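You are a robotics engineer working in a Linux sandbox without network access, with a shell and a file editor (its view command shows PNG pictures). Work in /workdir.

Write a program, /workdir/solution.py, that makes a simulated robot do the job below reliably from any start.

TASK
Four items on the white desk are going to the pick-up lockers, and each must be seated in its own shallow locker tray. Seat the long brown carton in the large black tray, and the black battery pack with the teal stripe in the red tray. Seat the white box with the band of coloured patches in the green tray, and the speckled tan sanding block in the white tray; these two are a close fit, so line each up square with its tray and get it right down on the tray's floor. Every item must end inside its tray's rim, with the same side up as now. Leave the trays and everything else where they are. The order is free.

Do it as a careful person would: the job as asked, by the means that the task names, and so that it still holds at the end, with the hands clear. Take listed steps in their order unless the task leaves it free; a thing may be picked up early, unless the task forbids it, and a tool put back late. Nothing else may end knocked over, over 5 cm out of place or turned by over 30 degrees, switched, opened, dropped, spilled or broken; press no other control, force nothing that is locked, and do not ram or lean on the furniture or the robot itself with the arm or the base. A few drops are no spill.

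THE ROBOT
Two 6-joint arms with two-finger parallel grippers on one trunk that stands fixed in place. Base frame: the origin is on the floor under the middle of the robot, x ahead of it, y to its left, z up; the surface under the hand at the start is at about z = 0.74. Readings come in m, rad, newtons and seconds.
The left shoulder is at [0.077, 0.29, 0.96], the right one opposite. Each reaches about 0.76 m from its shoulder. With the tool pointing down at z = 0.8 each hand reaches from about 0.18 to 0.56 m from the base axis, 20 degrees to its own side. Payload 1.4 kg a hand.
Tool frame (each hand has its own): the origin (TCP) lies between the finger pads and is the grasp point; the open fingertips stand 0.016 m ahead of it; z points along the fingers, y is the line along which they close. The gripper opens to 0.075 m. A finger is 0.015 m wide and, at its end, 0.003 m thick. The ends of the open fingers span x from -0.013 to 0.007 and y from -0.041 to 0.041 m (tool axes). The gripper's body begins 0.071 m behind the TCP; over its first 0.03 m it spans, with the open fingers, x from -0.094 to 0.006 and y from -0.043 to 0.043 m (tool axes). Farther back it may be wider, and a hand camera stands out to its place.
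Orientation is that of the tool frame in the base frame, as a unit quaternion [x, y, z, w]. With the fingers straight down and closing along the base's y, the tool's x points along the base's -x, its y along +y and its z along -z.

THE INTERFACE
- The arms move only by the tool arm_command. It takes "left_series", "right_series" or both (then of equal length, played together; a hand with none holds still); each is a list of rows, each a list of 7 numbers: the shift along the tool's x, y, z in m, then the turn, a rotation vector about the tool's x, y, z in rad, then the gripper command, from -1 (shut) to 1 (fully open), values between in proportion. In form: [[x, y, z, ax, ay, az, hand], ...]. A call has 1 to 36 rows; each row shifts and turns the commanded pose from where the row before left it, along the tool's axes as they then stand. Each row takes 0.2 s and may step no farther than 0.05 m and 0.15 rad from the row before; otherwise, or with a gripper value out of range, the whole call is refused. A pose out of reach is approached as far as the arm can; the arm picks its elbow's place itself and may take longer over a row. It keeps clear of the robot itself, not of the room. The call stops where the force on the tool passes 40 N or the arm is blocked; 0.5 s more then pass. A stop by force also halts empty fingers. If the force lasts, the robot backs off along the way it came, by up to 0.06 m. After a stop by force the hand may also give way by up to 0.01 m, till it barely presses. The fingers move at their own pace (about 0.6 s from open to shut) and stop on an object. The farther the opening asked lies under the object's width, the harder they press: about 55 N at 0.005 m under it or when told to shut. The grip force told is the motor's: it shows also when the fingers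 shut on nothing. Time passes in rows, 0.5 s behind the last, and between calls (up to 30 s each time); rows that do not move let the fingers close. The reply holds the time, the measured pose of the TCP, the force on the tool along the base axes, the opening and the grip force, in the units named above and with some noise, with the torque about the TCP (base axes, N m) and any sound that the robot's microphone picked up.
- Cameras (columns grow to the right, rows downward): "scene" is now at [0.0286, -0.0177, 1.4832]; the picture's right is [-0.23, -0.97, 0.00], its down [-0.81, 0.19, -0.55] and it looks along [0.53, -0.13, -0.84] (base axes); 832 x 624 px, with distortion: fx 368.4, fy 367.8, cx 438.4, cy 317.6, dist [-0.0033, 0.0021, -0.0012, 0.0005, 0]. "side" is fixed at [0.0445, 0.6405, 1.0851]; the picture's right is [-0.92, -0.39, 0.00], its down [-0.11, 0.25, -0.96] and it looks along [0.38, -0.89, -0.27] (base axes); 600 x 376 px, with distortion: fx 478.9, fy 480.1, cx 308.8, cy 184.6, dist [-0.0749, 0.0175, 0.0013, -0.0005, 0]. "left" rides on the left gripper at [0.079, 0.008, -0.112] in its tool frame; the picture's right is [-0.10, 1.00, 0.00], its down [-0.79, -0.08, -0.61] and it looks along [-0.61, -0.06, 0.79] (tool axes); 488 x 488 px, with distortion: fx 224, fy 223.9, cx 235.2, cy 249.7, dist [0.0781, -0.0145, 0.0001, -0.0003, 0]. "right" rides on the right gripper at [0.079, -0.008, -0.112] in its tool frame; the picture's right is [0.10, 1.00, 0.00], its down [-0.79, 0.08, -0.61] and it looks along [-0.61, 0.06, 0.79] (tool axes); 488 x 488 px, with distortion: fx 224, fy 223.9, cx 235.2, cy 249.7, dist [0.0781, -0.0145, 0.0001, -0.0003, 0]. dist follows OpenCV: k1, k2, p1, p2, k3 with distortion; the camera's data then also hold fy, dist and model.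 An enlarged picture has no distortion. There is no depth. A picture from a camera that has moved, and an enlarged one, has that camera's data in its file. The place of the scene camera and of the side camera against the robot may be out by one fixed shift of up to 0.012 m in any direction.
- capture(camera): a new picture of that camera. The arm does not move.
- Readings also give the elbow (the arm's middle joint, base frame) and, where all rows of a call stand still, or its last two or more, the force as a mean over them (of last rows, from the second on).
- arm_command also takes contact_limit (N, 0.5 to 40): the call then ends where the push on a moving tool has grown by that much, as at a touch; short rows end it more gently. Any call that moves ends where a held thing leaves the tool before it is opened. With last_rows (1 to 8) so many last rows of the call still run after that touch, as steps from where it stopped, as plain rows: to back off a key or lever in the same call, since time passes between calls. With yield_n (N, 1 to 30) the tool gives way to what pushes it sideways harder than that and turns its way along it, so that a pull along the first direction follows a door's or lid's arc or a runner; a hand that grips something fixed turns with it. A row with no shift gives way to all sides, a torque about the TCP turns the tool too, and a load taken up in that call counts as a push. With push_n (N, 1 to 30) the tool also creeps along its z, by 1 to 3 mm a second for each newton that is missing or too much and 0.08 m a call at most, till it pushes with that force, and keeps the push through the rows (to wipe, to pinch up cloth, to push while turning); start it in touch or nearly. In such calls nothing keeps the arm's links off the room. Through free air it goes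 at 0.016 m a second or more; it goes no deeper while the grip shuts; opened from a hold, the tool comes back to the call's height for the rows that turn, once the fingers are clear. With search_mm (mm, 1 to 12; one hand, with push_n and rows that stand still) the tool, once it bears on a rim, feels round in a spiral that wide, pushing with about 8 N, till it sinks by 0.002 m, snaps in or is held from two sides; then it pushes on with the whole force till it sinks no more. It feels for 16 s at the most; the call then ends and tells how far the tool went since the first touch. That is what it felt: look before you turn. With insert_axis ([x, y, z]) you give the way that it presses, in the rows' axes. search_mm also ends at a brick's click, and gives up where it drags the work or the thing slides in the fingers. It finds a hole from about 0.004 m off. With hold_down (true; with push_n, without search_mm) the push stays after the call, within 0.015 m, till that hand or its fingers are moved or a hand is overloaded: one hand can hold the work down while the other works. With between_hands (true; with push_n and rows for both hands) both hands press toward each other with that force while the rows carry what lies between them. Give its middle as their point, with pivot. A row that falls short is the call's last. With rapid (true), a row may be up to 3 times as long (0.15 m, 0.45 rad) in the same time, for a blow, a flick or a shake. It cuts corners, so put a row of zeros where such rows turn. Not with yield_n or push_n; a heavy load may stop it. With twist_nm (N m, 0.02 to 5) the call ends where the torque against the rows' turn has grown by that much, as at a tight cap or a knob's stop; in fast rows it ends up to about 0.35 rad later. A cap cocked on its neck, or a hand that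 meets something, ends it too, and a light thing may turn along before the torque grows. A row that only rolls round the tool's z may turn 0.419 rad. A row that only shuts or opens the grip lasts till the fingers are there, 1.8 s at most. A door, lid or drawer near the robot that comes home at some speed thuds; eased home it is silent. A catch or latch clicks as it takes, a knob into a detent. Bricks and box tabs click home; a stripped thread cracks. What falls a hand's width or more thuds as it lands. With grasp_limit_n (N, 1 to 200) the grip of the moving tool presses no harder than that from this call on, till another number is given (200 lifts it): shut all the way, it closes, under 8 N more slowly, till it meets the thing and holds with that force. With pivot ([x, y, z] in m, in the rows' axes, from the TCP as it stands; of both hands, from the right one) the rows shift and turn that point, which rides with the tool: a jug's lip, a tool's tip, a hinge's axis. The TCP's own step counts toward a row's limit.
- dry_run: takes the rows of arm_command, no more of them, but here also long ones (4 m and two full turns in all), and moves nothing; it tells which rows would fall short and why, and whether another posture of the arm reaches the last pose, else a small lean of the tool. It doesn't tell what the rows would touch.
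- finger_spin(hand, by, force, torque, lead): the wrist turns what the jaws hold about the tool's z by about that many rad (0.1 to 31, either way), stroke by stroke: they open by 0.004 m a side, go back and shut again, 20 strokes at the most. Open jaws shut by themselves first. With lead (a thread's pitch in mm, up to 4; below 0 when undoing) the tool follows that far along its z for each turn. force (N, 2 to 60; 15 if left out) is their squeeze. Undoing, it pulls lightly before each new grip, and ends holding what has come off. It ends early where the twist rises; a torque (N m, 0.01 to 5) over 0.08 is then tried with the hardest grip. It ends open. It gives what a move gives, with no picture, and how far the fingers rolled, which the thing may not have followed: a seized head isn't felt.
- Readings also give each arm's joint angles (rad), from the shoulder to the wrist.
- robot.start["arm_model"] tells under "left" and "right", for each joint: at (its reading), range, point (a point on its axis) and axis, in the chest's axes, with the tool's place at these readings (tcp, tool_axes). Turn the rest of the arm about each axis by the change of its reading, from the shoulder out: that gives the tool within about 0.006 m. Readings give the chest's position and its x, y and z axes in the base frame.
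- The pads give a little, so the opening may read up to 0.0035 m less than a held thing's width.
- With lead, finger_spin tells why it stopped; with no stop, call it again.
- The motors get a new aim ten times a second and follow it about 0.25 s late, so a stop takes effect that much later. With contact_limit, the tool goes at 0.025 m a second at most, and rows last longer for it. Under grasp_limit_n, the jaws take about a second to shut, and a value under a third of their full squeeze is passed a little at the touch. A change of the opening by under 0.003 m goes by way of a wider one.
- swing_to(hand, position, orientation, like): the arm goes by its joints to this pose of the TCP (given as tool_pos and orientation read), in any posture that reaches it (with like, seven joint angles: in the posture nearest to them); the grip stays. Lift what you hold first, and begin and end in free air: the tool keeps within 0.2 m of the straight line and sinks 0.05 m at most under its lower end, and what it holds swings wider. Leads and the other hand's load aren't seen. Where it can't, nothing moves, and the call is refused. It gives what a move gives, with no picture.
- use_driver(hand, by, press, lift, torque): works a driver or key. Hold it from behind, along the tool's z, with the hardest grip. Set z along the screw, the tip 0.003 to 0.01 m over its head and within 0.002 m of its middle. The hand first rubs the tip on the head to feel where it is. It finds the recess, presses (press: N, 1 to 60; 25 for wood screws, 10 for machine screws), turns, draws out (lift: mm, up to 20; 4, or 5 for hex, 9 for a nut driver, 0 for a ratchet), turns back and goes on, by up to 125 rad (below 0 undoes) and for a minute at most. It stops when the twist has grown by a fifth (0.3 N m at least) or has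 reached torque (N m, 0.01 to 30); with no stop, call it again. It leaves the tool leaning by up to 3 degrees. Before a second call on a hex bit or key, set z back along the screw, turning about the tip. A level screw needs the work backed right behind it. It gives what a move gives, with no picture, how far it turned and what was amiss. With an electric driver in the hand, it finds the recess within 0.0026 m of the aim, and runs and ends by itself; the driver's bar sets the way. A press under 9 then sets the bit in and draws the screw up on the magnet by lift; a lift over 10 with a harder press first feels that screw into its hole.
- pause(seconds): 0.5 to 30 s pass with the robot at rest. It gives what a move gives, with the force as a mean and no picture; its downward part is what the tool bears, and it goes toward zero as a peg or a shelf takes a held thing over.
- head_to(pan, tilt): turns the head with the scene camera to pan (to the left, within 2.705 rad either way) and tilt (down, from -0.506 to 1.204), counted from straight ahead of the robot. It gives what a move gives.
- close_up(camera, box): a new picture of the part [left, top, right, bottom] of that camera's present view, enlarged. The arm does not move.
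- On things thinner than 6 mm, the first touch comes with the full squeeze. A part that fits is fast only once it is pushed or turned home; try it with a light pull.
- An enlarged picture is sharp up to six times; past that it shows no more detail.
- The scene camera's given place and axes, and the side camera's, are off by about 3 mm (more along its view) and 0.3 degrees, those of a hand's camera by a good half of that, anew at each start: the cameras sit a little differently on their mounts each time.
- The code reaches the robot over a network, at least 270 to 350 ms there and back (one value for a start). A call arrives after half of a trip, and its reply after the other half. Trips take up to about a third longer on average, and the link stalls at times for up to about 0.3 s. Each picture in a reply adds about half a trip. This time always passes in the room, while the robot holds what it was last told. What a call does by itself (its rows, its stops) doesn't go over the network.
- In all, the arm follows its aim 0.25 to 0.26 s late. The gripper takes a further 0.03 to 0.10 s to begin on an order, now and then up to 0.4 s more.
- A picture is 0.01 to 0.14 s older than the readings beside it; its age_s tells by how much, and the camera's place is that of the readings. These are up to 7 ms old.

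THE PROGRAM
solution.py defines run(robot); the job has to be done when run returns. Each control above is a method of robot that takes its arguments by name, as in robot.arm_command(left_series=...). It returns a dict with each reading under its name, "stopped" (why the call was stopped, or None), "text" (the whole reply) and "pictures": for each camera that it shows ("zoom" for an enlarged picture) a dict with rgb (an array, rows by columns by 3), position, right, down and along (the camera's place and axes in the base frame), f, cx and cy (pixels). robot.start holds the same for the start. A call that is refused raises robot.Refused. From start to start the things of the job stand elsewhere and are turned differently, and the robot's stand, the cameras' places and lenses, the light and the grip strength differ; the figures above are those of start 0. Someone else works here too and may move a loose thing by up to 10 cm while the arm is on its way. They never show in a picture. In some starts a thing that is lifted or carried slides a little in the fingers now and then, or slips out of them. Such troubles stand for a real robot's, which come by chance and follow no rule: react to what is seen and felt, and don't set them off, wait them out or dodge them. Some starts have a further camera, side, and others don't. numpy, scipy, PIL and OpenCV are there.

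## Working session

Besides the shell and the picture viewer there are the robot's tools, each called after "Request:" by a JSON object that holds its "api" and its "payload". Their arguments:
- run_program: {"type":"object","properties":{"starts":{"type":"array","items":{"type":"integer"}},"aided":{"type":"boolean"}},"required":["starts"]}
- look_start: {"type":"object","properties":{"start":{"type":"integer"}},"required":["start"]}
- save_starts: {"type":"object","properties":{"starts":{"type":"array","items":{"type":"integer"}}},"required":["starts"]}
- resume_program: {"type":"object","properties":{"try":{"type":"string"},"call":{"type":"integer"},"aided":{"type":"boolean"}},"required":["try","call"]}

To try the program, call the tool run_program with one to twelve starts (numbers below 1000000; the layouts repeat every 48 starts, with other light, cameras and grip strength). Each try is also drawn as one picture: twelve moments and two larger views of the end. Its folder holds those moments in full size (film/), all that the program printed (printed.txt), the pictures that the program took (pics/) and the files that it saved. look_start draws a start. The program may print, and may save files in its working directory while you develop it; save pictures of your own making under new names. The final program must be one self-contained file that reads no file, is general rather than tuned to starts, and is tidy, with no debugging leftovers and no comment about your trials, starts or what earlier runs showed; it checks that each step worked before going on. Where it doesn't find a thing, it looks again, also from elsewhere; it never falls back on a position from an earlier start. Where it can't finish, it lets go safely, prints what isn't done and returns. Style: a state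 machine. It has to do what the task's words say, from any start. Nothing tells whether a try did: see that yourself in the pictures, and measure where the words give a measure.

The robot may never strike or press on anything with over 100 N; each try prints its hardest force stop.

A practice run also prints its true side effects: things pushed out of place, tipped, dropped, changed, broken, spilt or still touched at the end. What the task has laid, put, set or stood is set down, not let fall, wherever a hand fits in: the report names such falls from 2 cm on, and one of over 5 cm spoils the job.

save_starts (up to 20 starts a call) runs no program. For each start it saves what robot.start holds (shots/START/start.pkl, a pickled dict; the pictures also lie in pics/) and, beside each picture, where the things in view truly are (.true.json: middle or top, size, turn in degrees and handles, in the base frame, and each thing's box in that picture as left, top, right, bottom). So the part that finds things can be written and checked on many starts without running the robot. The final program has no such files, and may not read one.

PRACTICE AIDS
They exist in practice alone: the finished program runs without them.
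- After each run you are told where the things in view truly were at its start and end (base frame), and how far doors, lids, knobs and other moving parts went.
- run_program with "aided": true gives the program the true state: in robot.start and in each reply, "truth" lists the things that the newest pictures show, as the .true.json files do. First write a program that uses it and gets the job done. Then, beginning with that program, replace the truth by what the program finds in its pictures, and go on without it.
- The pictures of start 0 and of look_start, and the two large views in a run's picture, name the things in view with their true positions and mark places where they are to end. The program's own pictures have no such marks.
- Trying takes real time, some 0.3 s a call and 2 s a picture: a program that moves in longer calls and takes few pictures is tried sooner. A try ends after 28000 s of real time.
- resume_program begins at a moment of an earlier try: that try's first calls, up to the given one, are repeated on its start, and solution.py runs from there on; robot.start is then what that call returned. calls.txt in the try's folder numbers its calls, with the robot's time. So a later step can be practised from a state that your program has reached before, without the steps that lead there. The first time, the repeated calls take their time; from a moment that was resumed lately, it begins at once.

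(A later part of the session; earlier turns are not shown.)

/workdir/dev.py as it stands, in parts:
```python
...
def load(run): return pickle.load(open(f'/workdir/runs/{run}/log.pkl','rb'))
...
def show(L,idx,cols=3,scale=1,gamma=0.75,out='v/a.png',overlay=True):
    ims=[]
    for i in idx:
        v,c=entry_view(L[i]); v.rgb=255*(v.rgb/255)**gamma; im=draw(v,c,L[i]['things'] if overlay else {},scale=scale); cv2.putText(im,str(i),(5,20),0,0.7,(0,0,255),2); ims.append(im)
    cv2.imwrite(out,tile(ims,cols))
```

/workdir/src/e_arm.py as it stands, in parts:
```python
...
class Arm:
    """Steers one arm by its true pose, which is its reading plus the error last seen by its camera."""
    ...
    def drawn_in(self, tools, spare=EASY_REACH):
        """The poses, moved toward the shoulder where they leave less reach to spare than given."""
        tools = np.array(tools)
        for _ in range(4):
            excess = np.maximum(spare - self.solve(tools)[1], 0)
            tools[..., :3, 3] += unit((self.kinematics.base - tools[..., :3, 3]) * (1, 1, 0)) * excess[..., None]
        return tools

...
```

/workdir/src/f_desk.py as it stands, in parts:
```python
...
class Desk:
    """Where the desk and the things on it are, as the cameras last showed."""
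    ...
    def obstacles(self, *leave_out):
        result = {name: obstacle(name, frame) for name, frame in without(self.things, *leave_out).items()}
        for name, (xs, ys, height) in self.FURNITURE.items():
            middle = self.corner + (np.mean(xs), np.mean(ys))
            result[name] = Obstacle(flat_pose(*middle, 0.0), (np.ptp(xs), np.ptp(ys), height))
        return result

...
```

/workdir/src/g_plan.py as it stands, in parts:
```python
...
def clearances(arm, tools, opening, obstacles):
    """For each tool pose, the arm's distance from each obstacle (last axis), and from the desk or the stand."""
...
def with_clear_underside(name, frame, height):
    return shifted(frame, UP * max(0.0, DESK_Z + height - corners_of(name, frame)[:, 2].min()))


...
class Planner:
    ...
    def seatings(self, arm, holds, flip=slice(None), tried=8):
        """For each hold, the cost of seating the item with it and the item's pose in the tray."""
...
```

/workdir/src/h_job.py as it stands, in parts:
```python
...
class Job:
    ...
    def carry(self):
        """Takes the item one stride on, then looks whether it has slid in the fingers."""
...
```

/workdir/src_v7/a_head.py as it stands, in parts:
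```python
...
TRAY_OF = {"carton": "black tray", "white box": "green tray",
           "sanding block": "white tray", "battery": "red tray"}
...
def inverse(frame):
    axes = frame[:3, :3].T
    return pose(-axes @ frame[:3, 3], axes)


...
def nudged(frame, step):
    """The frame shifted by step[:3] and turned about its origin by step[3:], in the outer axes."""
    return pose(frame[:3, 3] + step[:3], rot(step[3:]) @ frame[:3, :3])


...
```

```bash
cd /workdir; export OMP_NUM_THREADS=1 OPENBLAS_NUM_THREADS=1; awk '/^\[340 /{f=1} f' runs/023_start84/out.txt | grep -v -E '^(left_[jeogt]|left_ft|right_|chest|head)' | cut -c1-170 | sed -n 4,34p; python - <<'EOF'
import sys; sys.path.insert(0,'/workdir')
from dev import *
L=load('023_start84')
show(L,[51,52,54,58,59,60,61,62],4,1.0,0.7)
EOF
```

```text
        mv 3 [ 7.6  4.1 -8.6] miss [-1.1  1.2 -0.4]mm [-0.5  0.7  0.2]d sag [ 0.  -1.7 -1.  -3.1 -0.1 -0.4] F [0.3, 0.5, 0.3]
[346 t=574] align battery
   look#61 q=0.67 err [-7.2  5.7  0.6]mm [-1.6 -0.4 -0.7]d reay:0.72/64
      lag [12.3  3.  26.6] F [0.3, 0.5, 0.3] w 0.0567 hold [-31.6  -2.   37. ] d [-0.2  0.  -0.1]mm [ 0.3 -0.1  0.5]d
        mv 5 [ -0.6  -1.1 -25.6] miss [ 0.8  2.6 17.8]mm [ 0.1 -0.6  0.3]d sag [-0.2 -1.2 -0.8 -4.6 -0.1 -0.2] F [-9.8, -4.5, 18.0]
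   STOPPED 350 stopped in row 3 (right hand): the force on the tool passed its limit at 40 N (the readings are from after the stop); the commanded pose is now the measure
left_wrist_force: [0.2, -0.1, -0.5]
[350 t=579] recover battery
[351 t=581] back_off battery
        mv 2 [ 0.   0.  19.3] miss [ -9.7  -5.8 -27.9]mm [-1.9  3.4 -0.2]d sag [-0.1  0.7 -0.3 -0.3 -0.1 -0.1] F [2.6, 1.5, -6.2]
        mv 4 [ 9.7  5.8 27.9] miss [-5.5 -2.4 -7.9]mm [-0.7  1.7  0.2]d sag [-0.1 -1.7 -0.3 -0.6 -0.1 -0.1] F [1.8, 1.2, -6.0]
   look#62 q=0.64 err [-8.1  5.6  0.9]mm [-1.7 -0.2 -0.8]d reay:0.67/105
      lag [14.4  8.2 37.3] F [1.8, 1.2, -6.0] w 0.0567 hold [-31.2  -1.8  37.2] d [0.5 0.2 0.2]mm [-0.2 -0.2  0.5]d
[356 t=587] route battery
        mv 2 [ 8.1 -0.3 -1.1] miss [-1.8 -3.4 -4.3]mm [-0.4  1.1 -0.3]d sag [-0.1 -1.7 -1.  -2.  -0.1 -0.1] F [-0.8, -0.2, -0.6]
[358 t=591] align battery
   look#63 q=0.67 err [-7.   5.5  0.5]mm [-1.6 -0.4 -0.7]d reay:0.72/64
      lag [11.9  4.8 26.2] F [-0.8, -0.2, -0.6] w 0.0567 hold [-31.4  -1.9  37.2] d [-0.2 -0.1 -0.1]mm [-0.  -0.1  0.2]d
[362 t=595] recover battery
[363 t=597] put_back battery
[363 t=597] route battery
        mv 1 [0.  0.  8.9] miss [ -4.6  -3.1 -12.2]mm [-0.8  1.2 -0. ]d sag [ 0.   0.   0.  -0.3  0.   0. ] F [2.5, 2.0, -4.9]
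        mv 2 [ 4.6  3.1 12.2] miss [ -6.6  -4.5 -14.8]mm [-1.1  2.6 -0.1]d sag [ 0.  -1.1  0.  -0.1  0.   0. ] F [1.3, 1.6, -6.4]
        mv 1 [20.  11.6 14.7] miss [-4.4 -2.1 -4.5]mm [-0.5  1.  -0.1]d sag [ 0.1 -1.7 -0.5 -1.2 -0.1  0. ] F [-2.6, -0.8, 0.4]
   look#64 q=0.68 err [-5.9  5.2 -0.1]mm [-1.6 -0.6 -0.6]d reay:0.74/54
      lag [12.3  6.2 23.2] F [-2.6, -0.8, 0.4] w 0.0566 hold [-30.7  -1.5  37.5] d [0.7 0.4 0.3]mm [-0.3 -0.   0.4]d
        mv 2 [30.1 16.7  5.1] miss [ 0.3 -2.  -2. ]mm [-0.4  0.5 -0.3]d sag [ 0.1 -1.5 -1.3 -1.4 -0.  -0. ] F [-4.7, -1.0, -0.6]
   look#65 q=0.70 err [-4.4  5.8 -0.6]mm [-1.7 -0.5 -0.3]d reay:0.78/40
      lag [10.9  6.9 24.1] F [-4.7, -1.0, -0.6] w 0.0566 hold [-30.6  -1.2  37.6] d [0.2 0.3 0.1]mm [-0.4 -0.3  0.4]d
        mv 2 [25.1 15.6  2.5] miss [-0.4 -0.5 -0.9]mm [-0.   0.4 -0.2]d sag [ 0.1 -1.4 -1.3 -1.7  0.1 -0. ] F [-4.6, -2.3, -1.0]
   look#66 q=0.66 err [-3.6  6.5 -1.4]mm [-1.8 -0.5 -0.1]d reay:0.75/36
```

View /workdir/v/a.png

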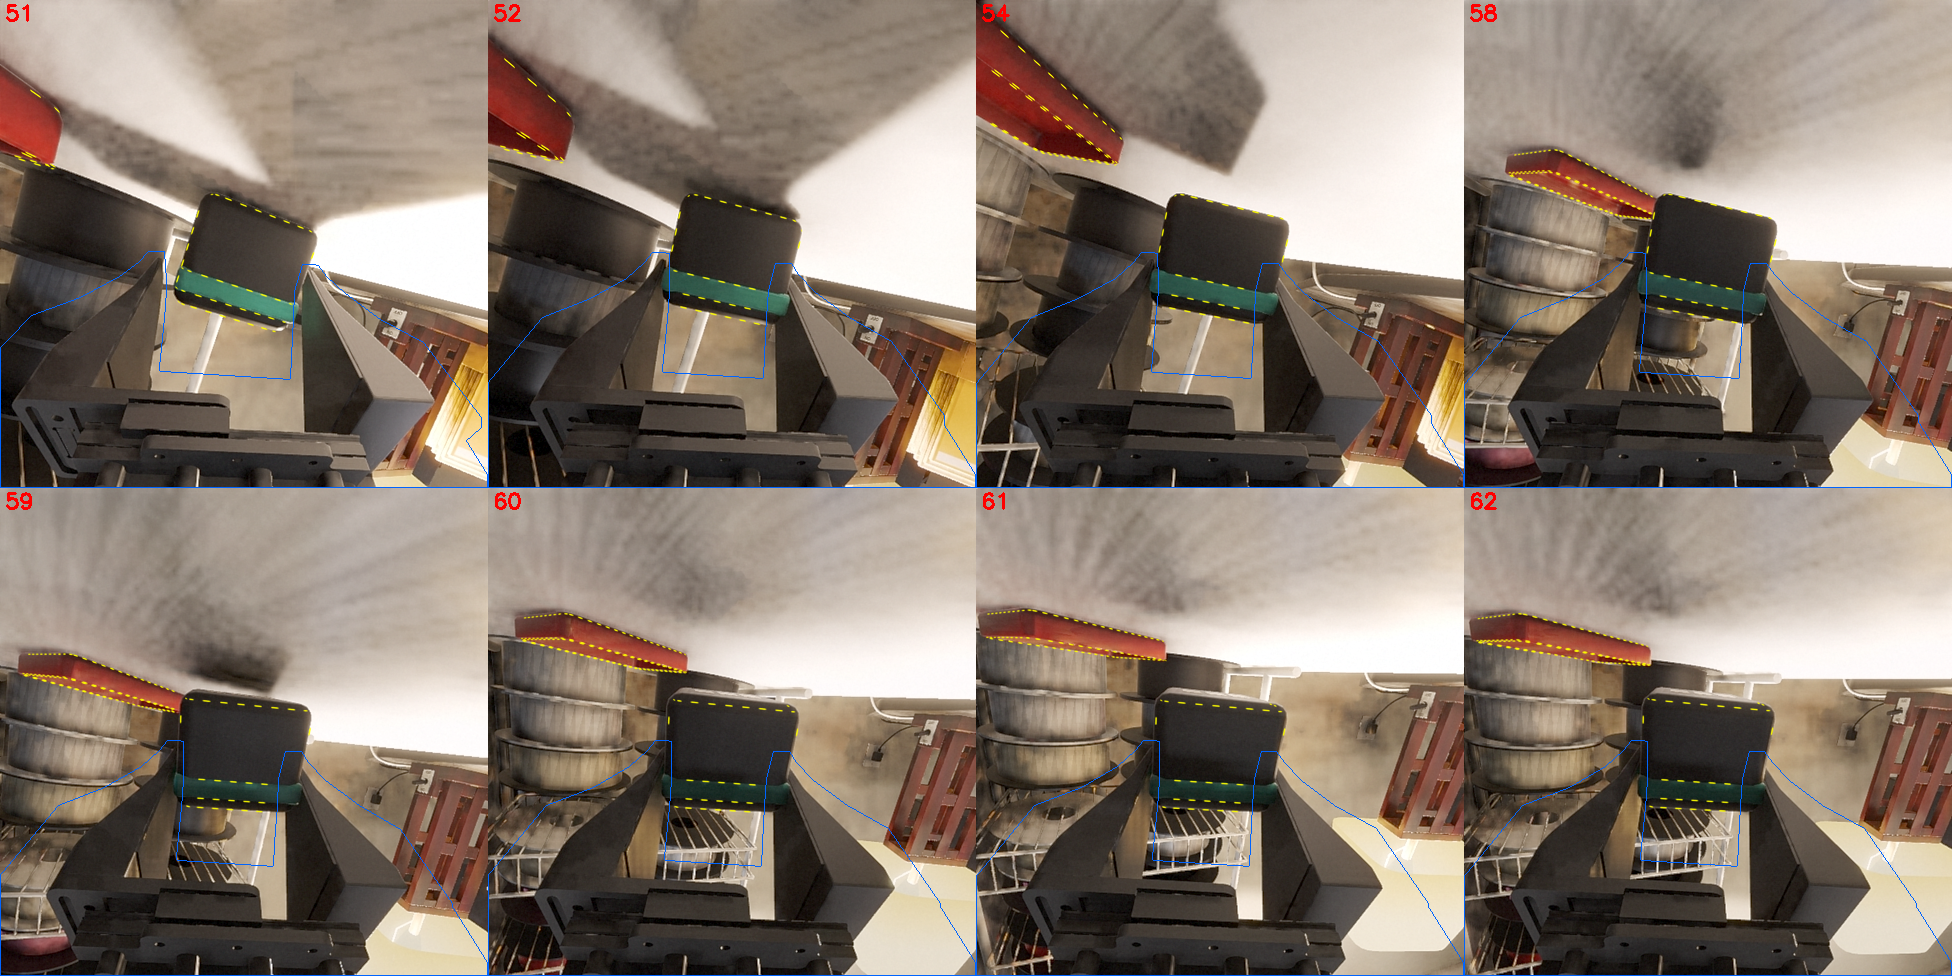

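```bash
cd /workdir; export OMP_NUM_THREADS=1 OPENBLAS_NUM_THREADS=1; cat > u2.py <<'EOF'
from dev import *
import sys
np.set_printoptions(precision=1)
class R: pass
run,i=sys.argv[1],int(sys.argv[2])
L=load(run); e=L[i]; n=e['name']
r=R(); r.start=pickle.load(open(f'shots/13/start.pkl','rb')); a=Arm(r,e['side']); a.error=e['error']
d=Desk(); d.corner=e['corner']; d.things=dict(e['things']); P=Planner(d,n); hold=e['hold']; print('corner',d.corner*1000, a.kinematics.base*1000)
tool=nudged(e['reading'],a.error)
for flip in (0,1):
    c,it=P.seatings(a,hold[None],slice(flip,None,2),60); print(flip,c,(inverse(d.things[TRAY_OF[n]])@it[0])[:3,3]*1000)
    ob=d.obstacles(n,TRAY_OF[n]); ap,ab=clearances(a,it@hold,0.06,ob); print(dict(zip(ob,(ap[0]*1000).round(1))),ab*1000)
    if np.isfinite(c[0]):
        print('carry',P.carry(a,hold,tool@inverse(hold),it[0]) is not None)
        ob=d.obstacles(n)
        for h in (0.0,0.028,0.037,0.051,0.07,0.09):
            t=a.drawn_in(with_clear_underside(n,it[0],h)@hold); ap,ab=clearances(a,t[None],0.058,ob); print(h,{k:v for k,v in zip(ob,(ap[0]*1000).round(1).tolist()) if v<30})
EOF
python u2.py 023_start119 37; python u2.py 023_start119 38 | head -3; grep -c REALIGN <(python st.py 0)  ; python st.py 0 | grep -o -E '^0[0-9]+_start[0-9]+|REALIGN@[0-9]+|PUT_BACK@[0-9]+' | awk '/start/{s=$0;next}{print s,$0}' | tr '\n' ';'
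```

```text
corner [296. 204.] [  60.  -299.9  960.1]
0 [inf] [0. 0. 4.]
{'battery': np.float64(293.7), 'sanding block': np.float64(314.4), 'white box': np.float64(210.6), 'green tray': np.float64(208.8), 'red tray': np.float64(195.5), 'white tray': np.float64(306.7), 'tent': np.float64(-8.7), 'spools': np.float64(357.7), 'left rack foot': np.float64(457.0), 'right rack foot': np.float64(319.0), 'side table': np.float64(476.6), 'lamp': np.float64(616.6)} [28.7]
1 [inf] [-9.   0.  24.8]
{'battery': np.float64(211.9), 'sanding block': np.float64(269.9), 'white box': np.float64(170.1), 'green tray': np.float64(170.3), 'red tray': np.float64(122.7), 'white tray': np.float64(265.3), 'tent': np.float64(28.3), 'spools': np.float64(202.7), 'left rack foot': np.float64(366.8), 'right rack foot': np.float64(206.8), 'side table': np.float64(425.1), 'lamp': np.float64(548.6)} [40.5]
corner [296. 204.] [  60.  -299.9  960.1]
0 [inf] [-0.  0.  4.]
{'battery': np.float64(293.6), 'sanding block': np.float64(314.4), 'white box': np.float64(210.5), 'green tray': np.float64(208.8), 'red tray': np.float64(195.4), 'white tray': np.float64(306.6), 'tent': np.float64(-8.6), 'spools': np.float64(358.0), 'left rack foot': np.float64(456.9), 'right rack foot': np.float64(319.4), 'side table': np.float64(476.5), 'lamp': np.float64(616.5)} [28.8]
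5
008_start0 PUT_BACK@149;008_start0 PUT_BACK@150;006_start0 PUT_BACK@50;006_start0 PUT_BACK@110;006_start0 PUT_BACK@175;006_start0 REALIGN@283;006_start0 PUT_BACK@300;006_start0 PUT_BACK@368;006_start0 REALIGN@535;006_start0 REALIGN@553;006_start0 REALIGN@740;006_start0 PUT_BACK@762;006_start0 PUT_BACK@869;006_start0 PUT_BACK@939;006_start0 PUT_BACK@1160;006_start0 PUT_BACK@1243;012_start1 PUT_BACK@117;012_start1 PUT_BACK@674;012_start1 PUT_BACK@722;012_start1 PUT_BACK@819;012_start1 PUT_BACK@864;013_start1 PUT_BACK@218;011_start19 PUT_BACK@321;011_start19 PUT_BACK@338;011_start19 REALIGN@607;011_start19 REALIGN@656;011_start19 PUT_BACK@880;011_start19 PUT_BACK@890;013_start19 REALIGN@213;017_start30 PUT_BACK@328;017_start30 PUT_BACK@501;017_start30 REALIGN@653;017_start30 PUT_BACK@707;017_start30 PUT_BACK@901;019_start31 PUT_BACK@105;014_start50 PUT_BACK@836;014_start52 PUT_BACK@506;014_start52 PUT_BACK@514;023_start67 REALIGN@172;023_start67 REALIGN@227;023_start67 PUT_BACK@276;023_start84 PUT_BACK@363;023_start84 PUT_BACK@402;023_start84 PUT_BACK@557;023_start84 PUT_BACK@598;023_start119 PUT_BACK@197;023_start119 PUT_BACK@248;023_start119 PUT_BACK@371;023_start119 PUT_BACK@424;023_start119 PUT_BACK@469;023_start119 PUT_BACK@514;023_start119 PUT_BACK@559;
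```

```bash
cd /workdir && wc -l src/*.py && cat src/h_job.py
```

```text
  147 src/a_head.py
  387 src/b_vision.py
  104 src/c_survey.py
   39 src/d_hand.py
  234 src/e_arm.py
  191 src/f_desk.py
  254 src/g_plan.py
  442 src/h_job.py
  100 src/z_dev.py
 1898 total


# ---------------------------------------------------------------- the job

def squared(hold):
    """The tool's pose in an item's frame once the closing fingers have centred and squared the item."""
    across = hold[:3, 1]
    turn = np.cross(across, (0, np.sign(across[1]), 0))
    return pose(hold[:3, 3] * (1, 0, 1), rot(unit(turn) * np.arcsin(np.linalg.norm(turn))) @ hold[:3, :3])


def tipped(name, frame, degrees):
    """An item's pose with its near end raised about the far lower edge."""
    edge = pose((SHAPES[name].size[0] / 2, 0, 0))
    return frame @ edge @ turned(pitch=degrees) @ inverse(edge)


class Job:
    """The state machine.  Each state returns the next one, or None at the end."""
    ORDER = ("white box", "sanding block", "carton", "battery")
    HEAD_VIEWS = ((0.0, 1.02), (0.12, 1.12), (-0.15, 0.95))
    DESK_OUTLINE = ((0.19, -0.38, DESK_Z), (0.19, 0.28, DESK_Z), (0.8, 0.0, DESK_Z + 0.05))
    STRIDE = 0.04             # how far an item is carried between two looks
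    HAND_STRICTNESS = 1.25    # a hand's camera sees more clutter than the head's, so its finds must fit better
    MOST_TRIES = 8
    MOST_STATES = 900

    def __init__(self, robot):
        self.robot = robot
        self.arms = [Arm(robot, side) for side in ("left", "right")]
        self.desk = Desk()
        self.seated, self.relayed, self.hard_to_see = set(), set(), set()
        self.tries = Counter()
        self.head = self.head_box = None    # the head's angles, and the part of its view that shows the desk
        self.move = None
        self.hold = None          # the tool's pose in the frame of the item that it grips
        self.origin = None        # where that item was picked up
        self.goal = None          # where it is to stand, in the frame of self.base or of the map
        self.base = None
        self.path = None          # the tool's poses on the rest of the way there
        self.planned_hold = None
        self.halts = 0

    def run(self):
        state = self.survey
        for _ in range(self.MOST_STATES):
            try:
                state = state()
            except (Halted, self.robot.Refused):
                state = self.recover
            if state is None:
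                break
        self.finish()

    # ------------------------------------------------------------ seeing

    def head_view(self, angles):
        if angles != self.head:
            self.robot.head_to(pan=angles[0], tilt=angles[1])
            whole = View(self.robot.capture(camera="scene")["pictures"]["scene"])
            pixels = np.clip(whole.project(self.DESK_OUTLINE), 0, whole.rgb.shape[1::-1])
            self.head, self.head_box = angles, [int(value) for value in (*pixels.min(axis=0), *pixels.max(axis=0))]
        return View(self.robot.close_up(camera="scene", box=self.head_box)["pictures"]["zoom"])

    def unseen(self):
        return [name for name in SHAPES if name not in self.desk.things]

    def look(self, arm, focus=None):
        """Updates the arm's error, the hold and the map from a hand picture.  Returns the names of the things
        that are not where the map has them.  focus is a thing that is sought anew near its place."""
        view, desk, held = arm.picture(), self.desk, {}
        if self.hold is not None:
            held[self.move.name] = self.item_in_hand(view)
            self.hold = inverse(held[self.move.name])
            hide(view, [corners_of(self.move.name, held[self.move.name])], 0.006)
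        hide_fingers(view, arm.opening)
        way = (0.3, 1.0) if arm.last_seen is None else gap(arm.reading, arm.last_seen)
        deviation = spread(min(0.008, 0.0015 + 0.025 * way[0]), min(2.5, 0.4 + 5 * way[0] + way[1]))
        sighting = desk.locate_hand(view, arm.tool, deviation, held)
        arm.located, fits = sighting.quality > 0.33, sighting.fits
        if arm.located:
            arm.error, arm.last_seen = offset(sighting.tool, arm.reading), arm.reading
            desk.things.update(sighting.things)
        desk.things.update({name: arm.tool @ frame for name, frame in held.items()})
        if focus in fits:
            frame, fit = settle_on_edges(view, arm.tool, focus, desk.things[focus], desk.freedom(focus, 0.005, 3),
                                         without(desk.things, focus))
            if fit.edges > max(0.45, fits[focus].edges + 0.04) and fit.count > 12:
                desk.things[focus], fits[focus] = frame, fit
        return {name for name, fit in fits.items() if fit.count > (8 if name == focus else 25)
                and fit.score < 0.7 * Desk.LEAST_SCORE[name]} - self.hard_to_see

    def item_in_hand(self, view):
        """The gripped item's pose in the tool's axes.  It may have slid down or turned between the fingers,
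        or sit askew; such poses are tried when the expected one fits poorly, and must fit clearly better."""
        name, to_tool = self.move.name, inverse(self.move.arm.tool)
        others = {other: to_tool @ frame for other, frame in without(self.desk.things, name).items()}
        expected, near, far = inverse(self.hold), spread(0.001, 0.7), spread((0.004, 0.0015, 0.004), (2.5, 4, 2.5))

        def best_of(starts):
            frame, _ = max((settle_on_edges(view, pose(), name, start, far, others) for start in starts),
                           key=lambda found: found[1].certainty)
            return settle_on_edges(view, pose(), name, frame, 2 * near, others)

        best, to_beat = expected, 0.35
        for frame, fit in (settle_on_edges(view, pose(), name, expected, near, others), best_of([expected])):
            if fit.edges > to_beat:
                best, to_beat = frame, fit.edges + 0.06
        if to_beat < 0.61:
            slides = [shifted(turned(pitch=swivel) @ expected, -drop * to_tool[:3, 2])
                      for drop in (0.0, 0.011, 0.022, 0.033) for swivel in (0, -11, 11)]
            twists = [turned(roll, 0, yaw) @ expected for roll, yaw in itertools.product(range(-14, 15, 7), repeat=2)]
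            frame, fit = best_of(slides + twists)
            if fit.certainty > max(to_beat, 0.48):
                best = frame
        return best

    def hand_view(self, arm):
        view = arm.picture()
        hide_fingers(view, arm.opening)
        return view

    def destination(self):
        return self.goal if self.base is None else self.desk.things[self.base] @ self.goal

    def lowest_corner(self):
        """The height of the gripped item's lowest corner."""
        return corners_of(self.move.name, self.move.arm.tool @ inverse(self.hold))[:, 2].min()

    def still_held(self):
        return abs(self.move.arm.opening - SHAPES[self.move.name].size[1]) < 0.007

    def lose_item(self):
        """The item has left the hand, and only a survey can tell where it lies."""
        self.hold = None
        del self.desk.things[self.move.name]

    # ------------------------------------------------------------ states

    def survey(self):
        """Maps the desk from the head camera, with the arms out of its view."""
        for arm in self.arms:
            arm.park()
        before, sought = dict(self.desk.things), list(SHAPES)
        for angles in self.HEAD_VIEWS:
            view = self.head_view(angles)
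            if self.desk.corner is None:
                self.desk.corner = find_desk_corner(view)
            if self.desk.corner is not None:
                self.desk.search(view, sought)
                sought = self.unseen()
            if not sought:
                break
        unmoved = {name for name, frame in self.desk.things.items()
                   if name in before and np.all(gap(frame, before[name]) < (0.012, 0.2))}
        self.seated = {name for name in self.seated if {name, TRAY_OF[name]} <= unmoved}
        self.hard_to_see &= unmoved
        if self.desk.corner is None:
            return None
        return self.search_by_hand if sought and self.tries["search"] < 3 else self.choose

    def search_by_hand(self):
        """Looks for what the head camera doesn't show, with each hand's camera from above the desk."""
        self.tries["search"] += 1
        for (ahead, lean), (arm, across) in itertools.product(((0.09, 0), (0.2, 20)), zip(self.arms, (0.12, 0.33))):
            place = np.r_[self.desk.corner + (ahead, -across), DESK_Z + 0.14]
            path = Planner(self.desk, self.ORDER[0]).approach(arm, shifted(turned(pitch=-lean) @ STRAIGHT_DOWN, place))
            if path and self.unseen():
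                arm.follow(path)
                self.look(arm)
                self.desk.search(self.hand_view(arm), self.unseen(), self.HAND_STRICTNESS)
                arm.park()
        return self.choose

    def choose(self):
        for name in sorted(self.ORDER, key=lambda item: self.tries[item] // 3):
            known = name in self.desk.things and TRAY_OF[name] in self.desk.things
            if known and name not in self.seated and self.tries[name] < self.MOST_TRIES:
                self.move = Planner(self.desk, name).best_move(self.arms, self.arms, name not in self.relayed)
                if self.move is not None:
                    self.tries[name] += 1
                    self.halts = 0
                    return self.approach
        return None

    def doubt(self, names):
        """Has the head camera check on things; those that it finds unmoved are merely hard to see by hand."""
        self.hard_to_see |= names
        return self.withdraw

    def approach(self):
        """Hovers over the item, finds it with the hand's camera and plans anew for the arm's true pose."""
        name, arm = self.move.name, self.move.arm
        planner = Planner(self.desk, name)
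        arm.follow(planner.approach(arm, self.desk.things[name] @ self.move.pick))
        missing = self.look(arm, name)
        for _ in range(2):
            if not arm.located:
                arm.move_to(shifted(arm.tool, (-0.02, 0, 0.02)))
                missing = self.look(arm, name)
        if missing:
            return self.doubt(missing)
        if self.desk.is_seated(name):
            self.seated.add(name)
            return self.withdraw
        move = planner.best_move([arm], self.arms, name not in self.relayed)
        if move is None:
            return self.withdraw
        self.move = move
        hover = arm.drawn_in(shifted(self.desk.things[name] @ move.pick, UP * HOVER))
        path = arm.joint_path(arm.solve(arm.tool)[0], arm.solve(hover)[0])
        if not path_is_free(arm, path, FULL_OPENING, self.desk.obstacles(), 0.01):
            arm.park()
            path = planner.approach(arm, self.desk.things[name] @ move.pick)
        arm.follow(path)
        return self.descend

    def descend(self):
        """Goes down round the item, with a look just over its top and one between the fingers."""
        name, arm, pick = self.move.name, self.move.arm, self.move.pick
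        tips = apply(pick, hand_spheres(FULL_OPENING)[:, :3])[:, 2].min()
        for height in (SHAPES[name].size[2] - tips + 0.014, 0.0):
            arm.steer(shifted(self.desk.things[name] @ pick, UP * height), 0.004, rounds=2, contact_limit=arm.bump)
            if name in self.look(arm, name):
                return self.doubt({name})
            arm.steer(shifted(self.desk.things[name] @ pick, UP * height), 0.002, contact_limit=arm.bump)
        return self.grasp

    def grasp(self):
        name, arm = self.move.name, self.move.arm
        item = self.desk.things[name]
        if item[:3, 0] @ arm.tool[:3, 0] > 0:
            item = item @ END_FOR_END
        hold = squared(inverse(item) @ arm.tool)
        arm.set_opening(0.0, grasp_limit_n=SQUEEZE[name])
        if not self.still_held():
            return self.withdraw
        self.hold, self.origin = hold, item
        self.base, self.goal = (TRAY_OF[name], None) if self.move.spot is None else (None, self.move.spot)
        return self.lift

    def lift(self):
        self.move.arm.rise(0.022)
        self.look(self.move.arm)
        return self.route if self.still_held() else self.recover

    def route(self):
        """Plans a low way to above where the item is to stand, and brings the item to its beginning."""
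        name, arm = self.move.name, self.move.arm
        planner = Planner(self.desk, name)
        for goal in self.goals(planner):
            path = planner.carry(arm, self.hold, arm.tool @ inverse(self.hold), goal)
            if path:
                if self.base is not None:
                    self.goal = inverse(self.desk.things[self.base]) @ goal
                self.path, self.planned_hold = path[1:], self.hold
                arm.steer(path[0], 0.004, 0.01, 2)
                return self.carry
        return self.set_down_here if self.goal is self.origin else self.put_back

    def carry(self):
        """Takes the item one stride on, then looks whether it has slid in the fingers."""
        arm, corners = self.move.arm, corners_of(self.move.name, inverse(self.planned_hold))
        ways = np.linalg.norm(apply_each(np.array(self.path), corners) - apply(arm.tool, corners), axis=2).max(axis=1)
        count = max(1, int(np.sum(np.maximum.accumulate(ways) < self.STRIDE)))
        stride = arm.drawn_in(self.path[:count])
        arm.follow(stride)
        del self.path[:count]
        if np.linalg.norm((arm.tool - stride[-1])[:2, 3]) > 0.012:
            return self.recover
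        if not self.path:
            return self.align
        self.look(arm)
        if not self.still_held():
            return self.recover
        sunk = apply(arm.tool, corners)[:, 2].min() - self.lowest_corner()
        return self.route if sunk > 0.006 else self.carry

    def back_off(self):
        """Something held the item back: lifts it clear and looks before going on."""
        arm = self.move.arm
        arm.rise(np.clip(DESK_Z + 0.045 - self.lowest_corner(), 0.01, 0.03))
        self.look(arm)
        return self.route if self.still_held() else self.recover

    def goals(self, planner):
        """Where the item may be set down with the present hold, the best first."""
        if self.base is None:
            return [self.goal]
        options = [planner.seatings(self.move.arm, self.hold[None], slice(flip, None, 2), 60) for flip in (0, 1)]
        return [items[0] for costs, items in sorted(options, key=lambda option: option[0][0]) if np.isfinite(costs[0])]

    def align(self):
        """Lines the item up just over the rim, by pictures that show both."""
        name, arm = self.move.name, self.move.arm
        height = 0.011 + (0.0 if self.base is None else SHAPES[self.base].size[2])
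        for _ in range(4):
            missing = self.look(arm, self.base)
            if not self.still_held():
                return self.recover
            if self.base in missing:
                return self.seek_tray
            if self.base is not None:
                same_way = [goal for goal in self.goals(Planner(self.desk, name))
                            if goal[:3, 0] @ self.destination()[:3, 0] > 0]
                if same_way:
                    self.goal = inverse(self.desk.things[self.base]) @ same_way[0]
            tool = arm.drawn_in(with_clear_underside(name, self.destination(), height) @ self.hold, Arm.FULL_REACH)
            if np.all(gap(tool, arm.tool) < (0.003, 0.025)):
                break
            arm.steer(tool, 0.0015)
        snug = self.base is not None and SHAPES[self.base].size[0] - SHAPES[name].size[0] < 0.014
        return self.tuck_in if snug else self.lower

    def seek_tray(self):
        """The tray is not where it was.  Looks for it from the hand, then from the head."""
        tray, known = self.base, self.desk.things[self.base]
        self.hard_to_see.add(tray)
        for view, strictness in ((self.hand_view(self.move.arm), self.HAND_STRICTNESS),
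                                 (self.head_view(self.HEAD_VIEWS[0]), 1.0)):
            self.desk.search(view, [tray], strictness)
            if tray in self.desk.things:
                if gap(self.desk.things[tray], known)[0] > 0.01:
                    self.hard_to_see.remove(tray)
                return self.route
        self.desk.things[tray] = known
        return self.put_back

    def tuck_in(self):
        """For an item nearly as long as its tray: its far end goes in first and is brought up to the
        far wall, so that all the play is left for the near end."""
        name, arm = self.move.name, self.move.arm
        play = (SHAPES[self.base].size[0] - SHAPES[name].size[0]) / 2 - TRAY_WALL

        def slanted(from_wall, height):
            return tipped(name, self.destination() @ pose((play - from_wall, 0, height)), 7)

        arm.steer(slanted(0.007, 0.018) @ self.hold, 0.002, rounds=2)
        arm.steer(slanted(0.007, 0.005) @ self.hold, 0.002, rounds=2, contact_limit=arm.bump)
        self.look(arm)
        for _ in range(3):
            arm.steer(slanted(0.0005, 0.005) @ self.hold, 0.001, rounds=2, contact_limit=arm.bump)
            self.look(arm)
            along, across, up = (inverse(slanted(0.0005, 0.005)) @ self.desk.things[name])[:3, 3]
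            if along > -0.0012 and abs(across) < 0.003 and up < 0.004:
                break
        self.goal = self.goal @ pose((play - 0.0012, 0, 0))
        return self.lower

    def lower(self):
        """Sets the item down, and lets go only once a picture shows that it is down."""
        name, arm = self.move.name, self.move.arm
        for press in (0.001, 0.003, 0.005):
            arm.move_to(shifted(self.destination(), -UP * press) @ self.hold, 0.004, contact_limit=arm.bump)
            self.look(arm)
            if not self.still_held():
                return self.recover
            excess = (corners_of(name, self.desk.things[name]) - corners_of(name, self.destination()))[:4, 2]
            if excess.min() < 0.003 and excess.max() < 0.0065:
                return self.release
        self.halts += 1
        if self.halts > 2 or self.base is None:
            return self.release
        arm.rise(0.025)
        return self.align

    def release(self):
        name, arm = self.move.name, self.move.arm
        arm.relax()
        arm.open_to(release_opening(name))
        self.hold = None
        if self.base is None and self.goal is self.move.spot:
            self.relayed.add(name)
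        frame = self.desk.things[name]
        self.desk.things[name] = flat_pose(*frame[:2, 3], yaw_of(frame), DESK_Z + TRAY_FLOOR * (self.base is not None))
        arm.rise(HOVER)
        return self.inspect

    def inspect(self):
        name, arm = self.move.name, self.move.arm
        arm.set_opening(FULL_OPENING)
        if name not in self.look(arm, name) and self.desk.is_seated(name):
            self.seated.add(name)
            self.hard_to_see.clear()
        return self.survey

    def put_back(self):
        """Returns the item to where it stood, so that the desk can be surveyed anew."""
        self.base, self.goal = None, self.origin
        return self.route

    def set_down_here(self):
        """The last resort: lowers the item until something bears it, and lets go."""
        name, arm = self.move.name, self.move.arm
        drop = self.lowest_corner() - DESK_Z
        try:
            arm.move_to(shifted(arm.tool, -UP * drop), 0.004, contact_limit=12)
        except Halted:
            pass
        arm.relax()
        arm.open_to(release_opening(name))
        self.lose_item()
        return self.withdraw

    def withdraw(self):
        arm = self.move.arm
        arm.open_to(FULL_OPENING)
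        arm.rise(max(0.01, DESK_Z + 0.035 + HOVER - arm.tool[2, 3]))
        arm.set_opening(FULL_OPENING)
        return self.survey

    def recover(self):
        """After a move that ended early, or a lost item."""
        self.halts += 1
        if self.move is None:
            return self.survey if self.halts < 6 else None
        self.move.arm.settle()
        self.move.arm.wariness += 2
        if self.hold is not None and self.still_held():
            return self.back_off if self.halts < 3 else self.put_back if self.halts < 5 else self.set_down_here
        if self.hold is not None:
            self.lose_item()
        return self.withdraw if self.halts < 10 else None

    def finish(self):
        try:
            if self.hold is not None:
                self.set_down_here()
                self.withdraw()
            for arm in self.arms:
                arm.park()
        except (Halted, self.robot.Refused) as reason:
            print(f"The arms could not be parked: {reason}")
        for name in self.ORDER:
            if name not in self.seated:
                print(f"Not done: the {name} is not seated in the {TRAY_OF[name]}.")
        if len(self.seated) == len(self.ORDER):
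            print("All four items are seated.")


def run(robot):
    Job(robot).run()
```

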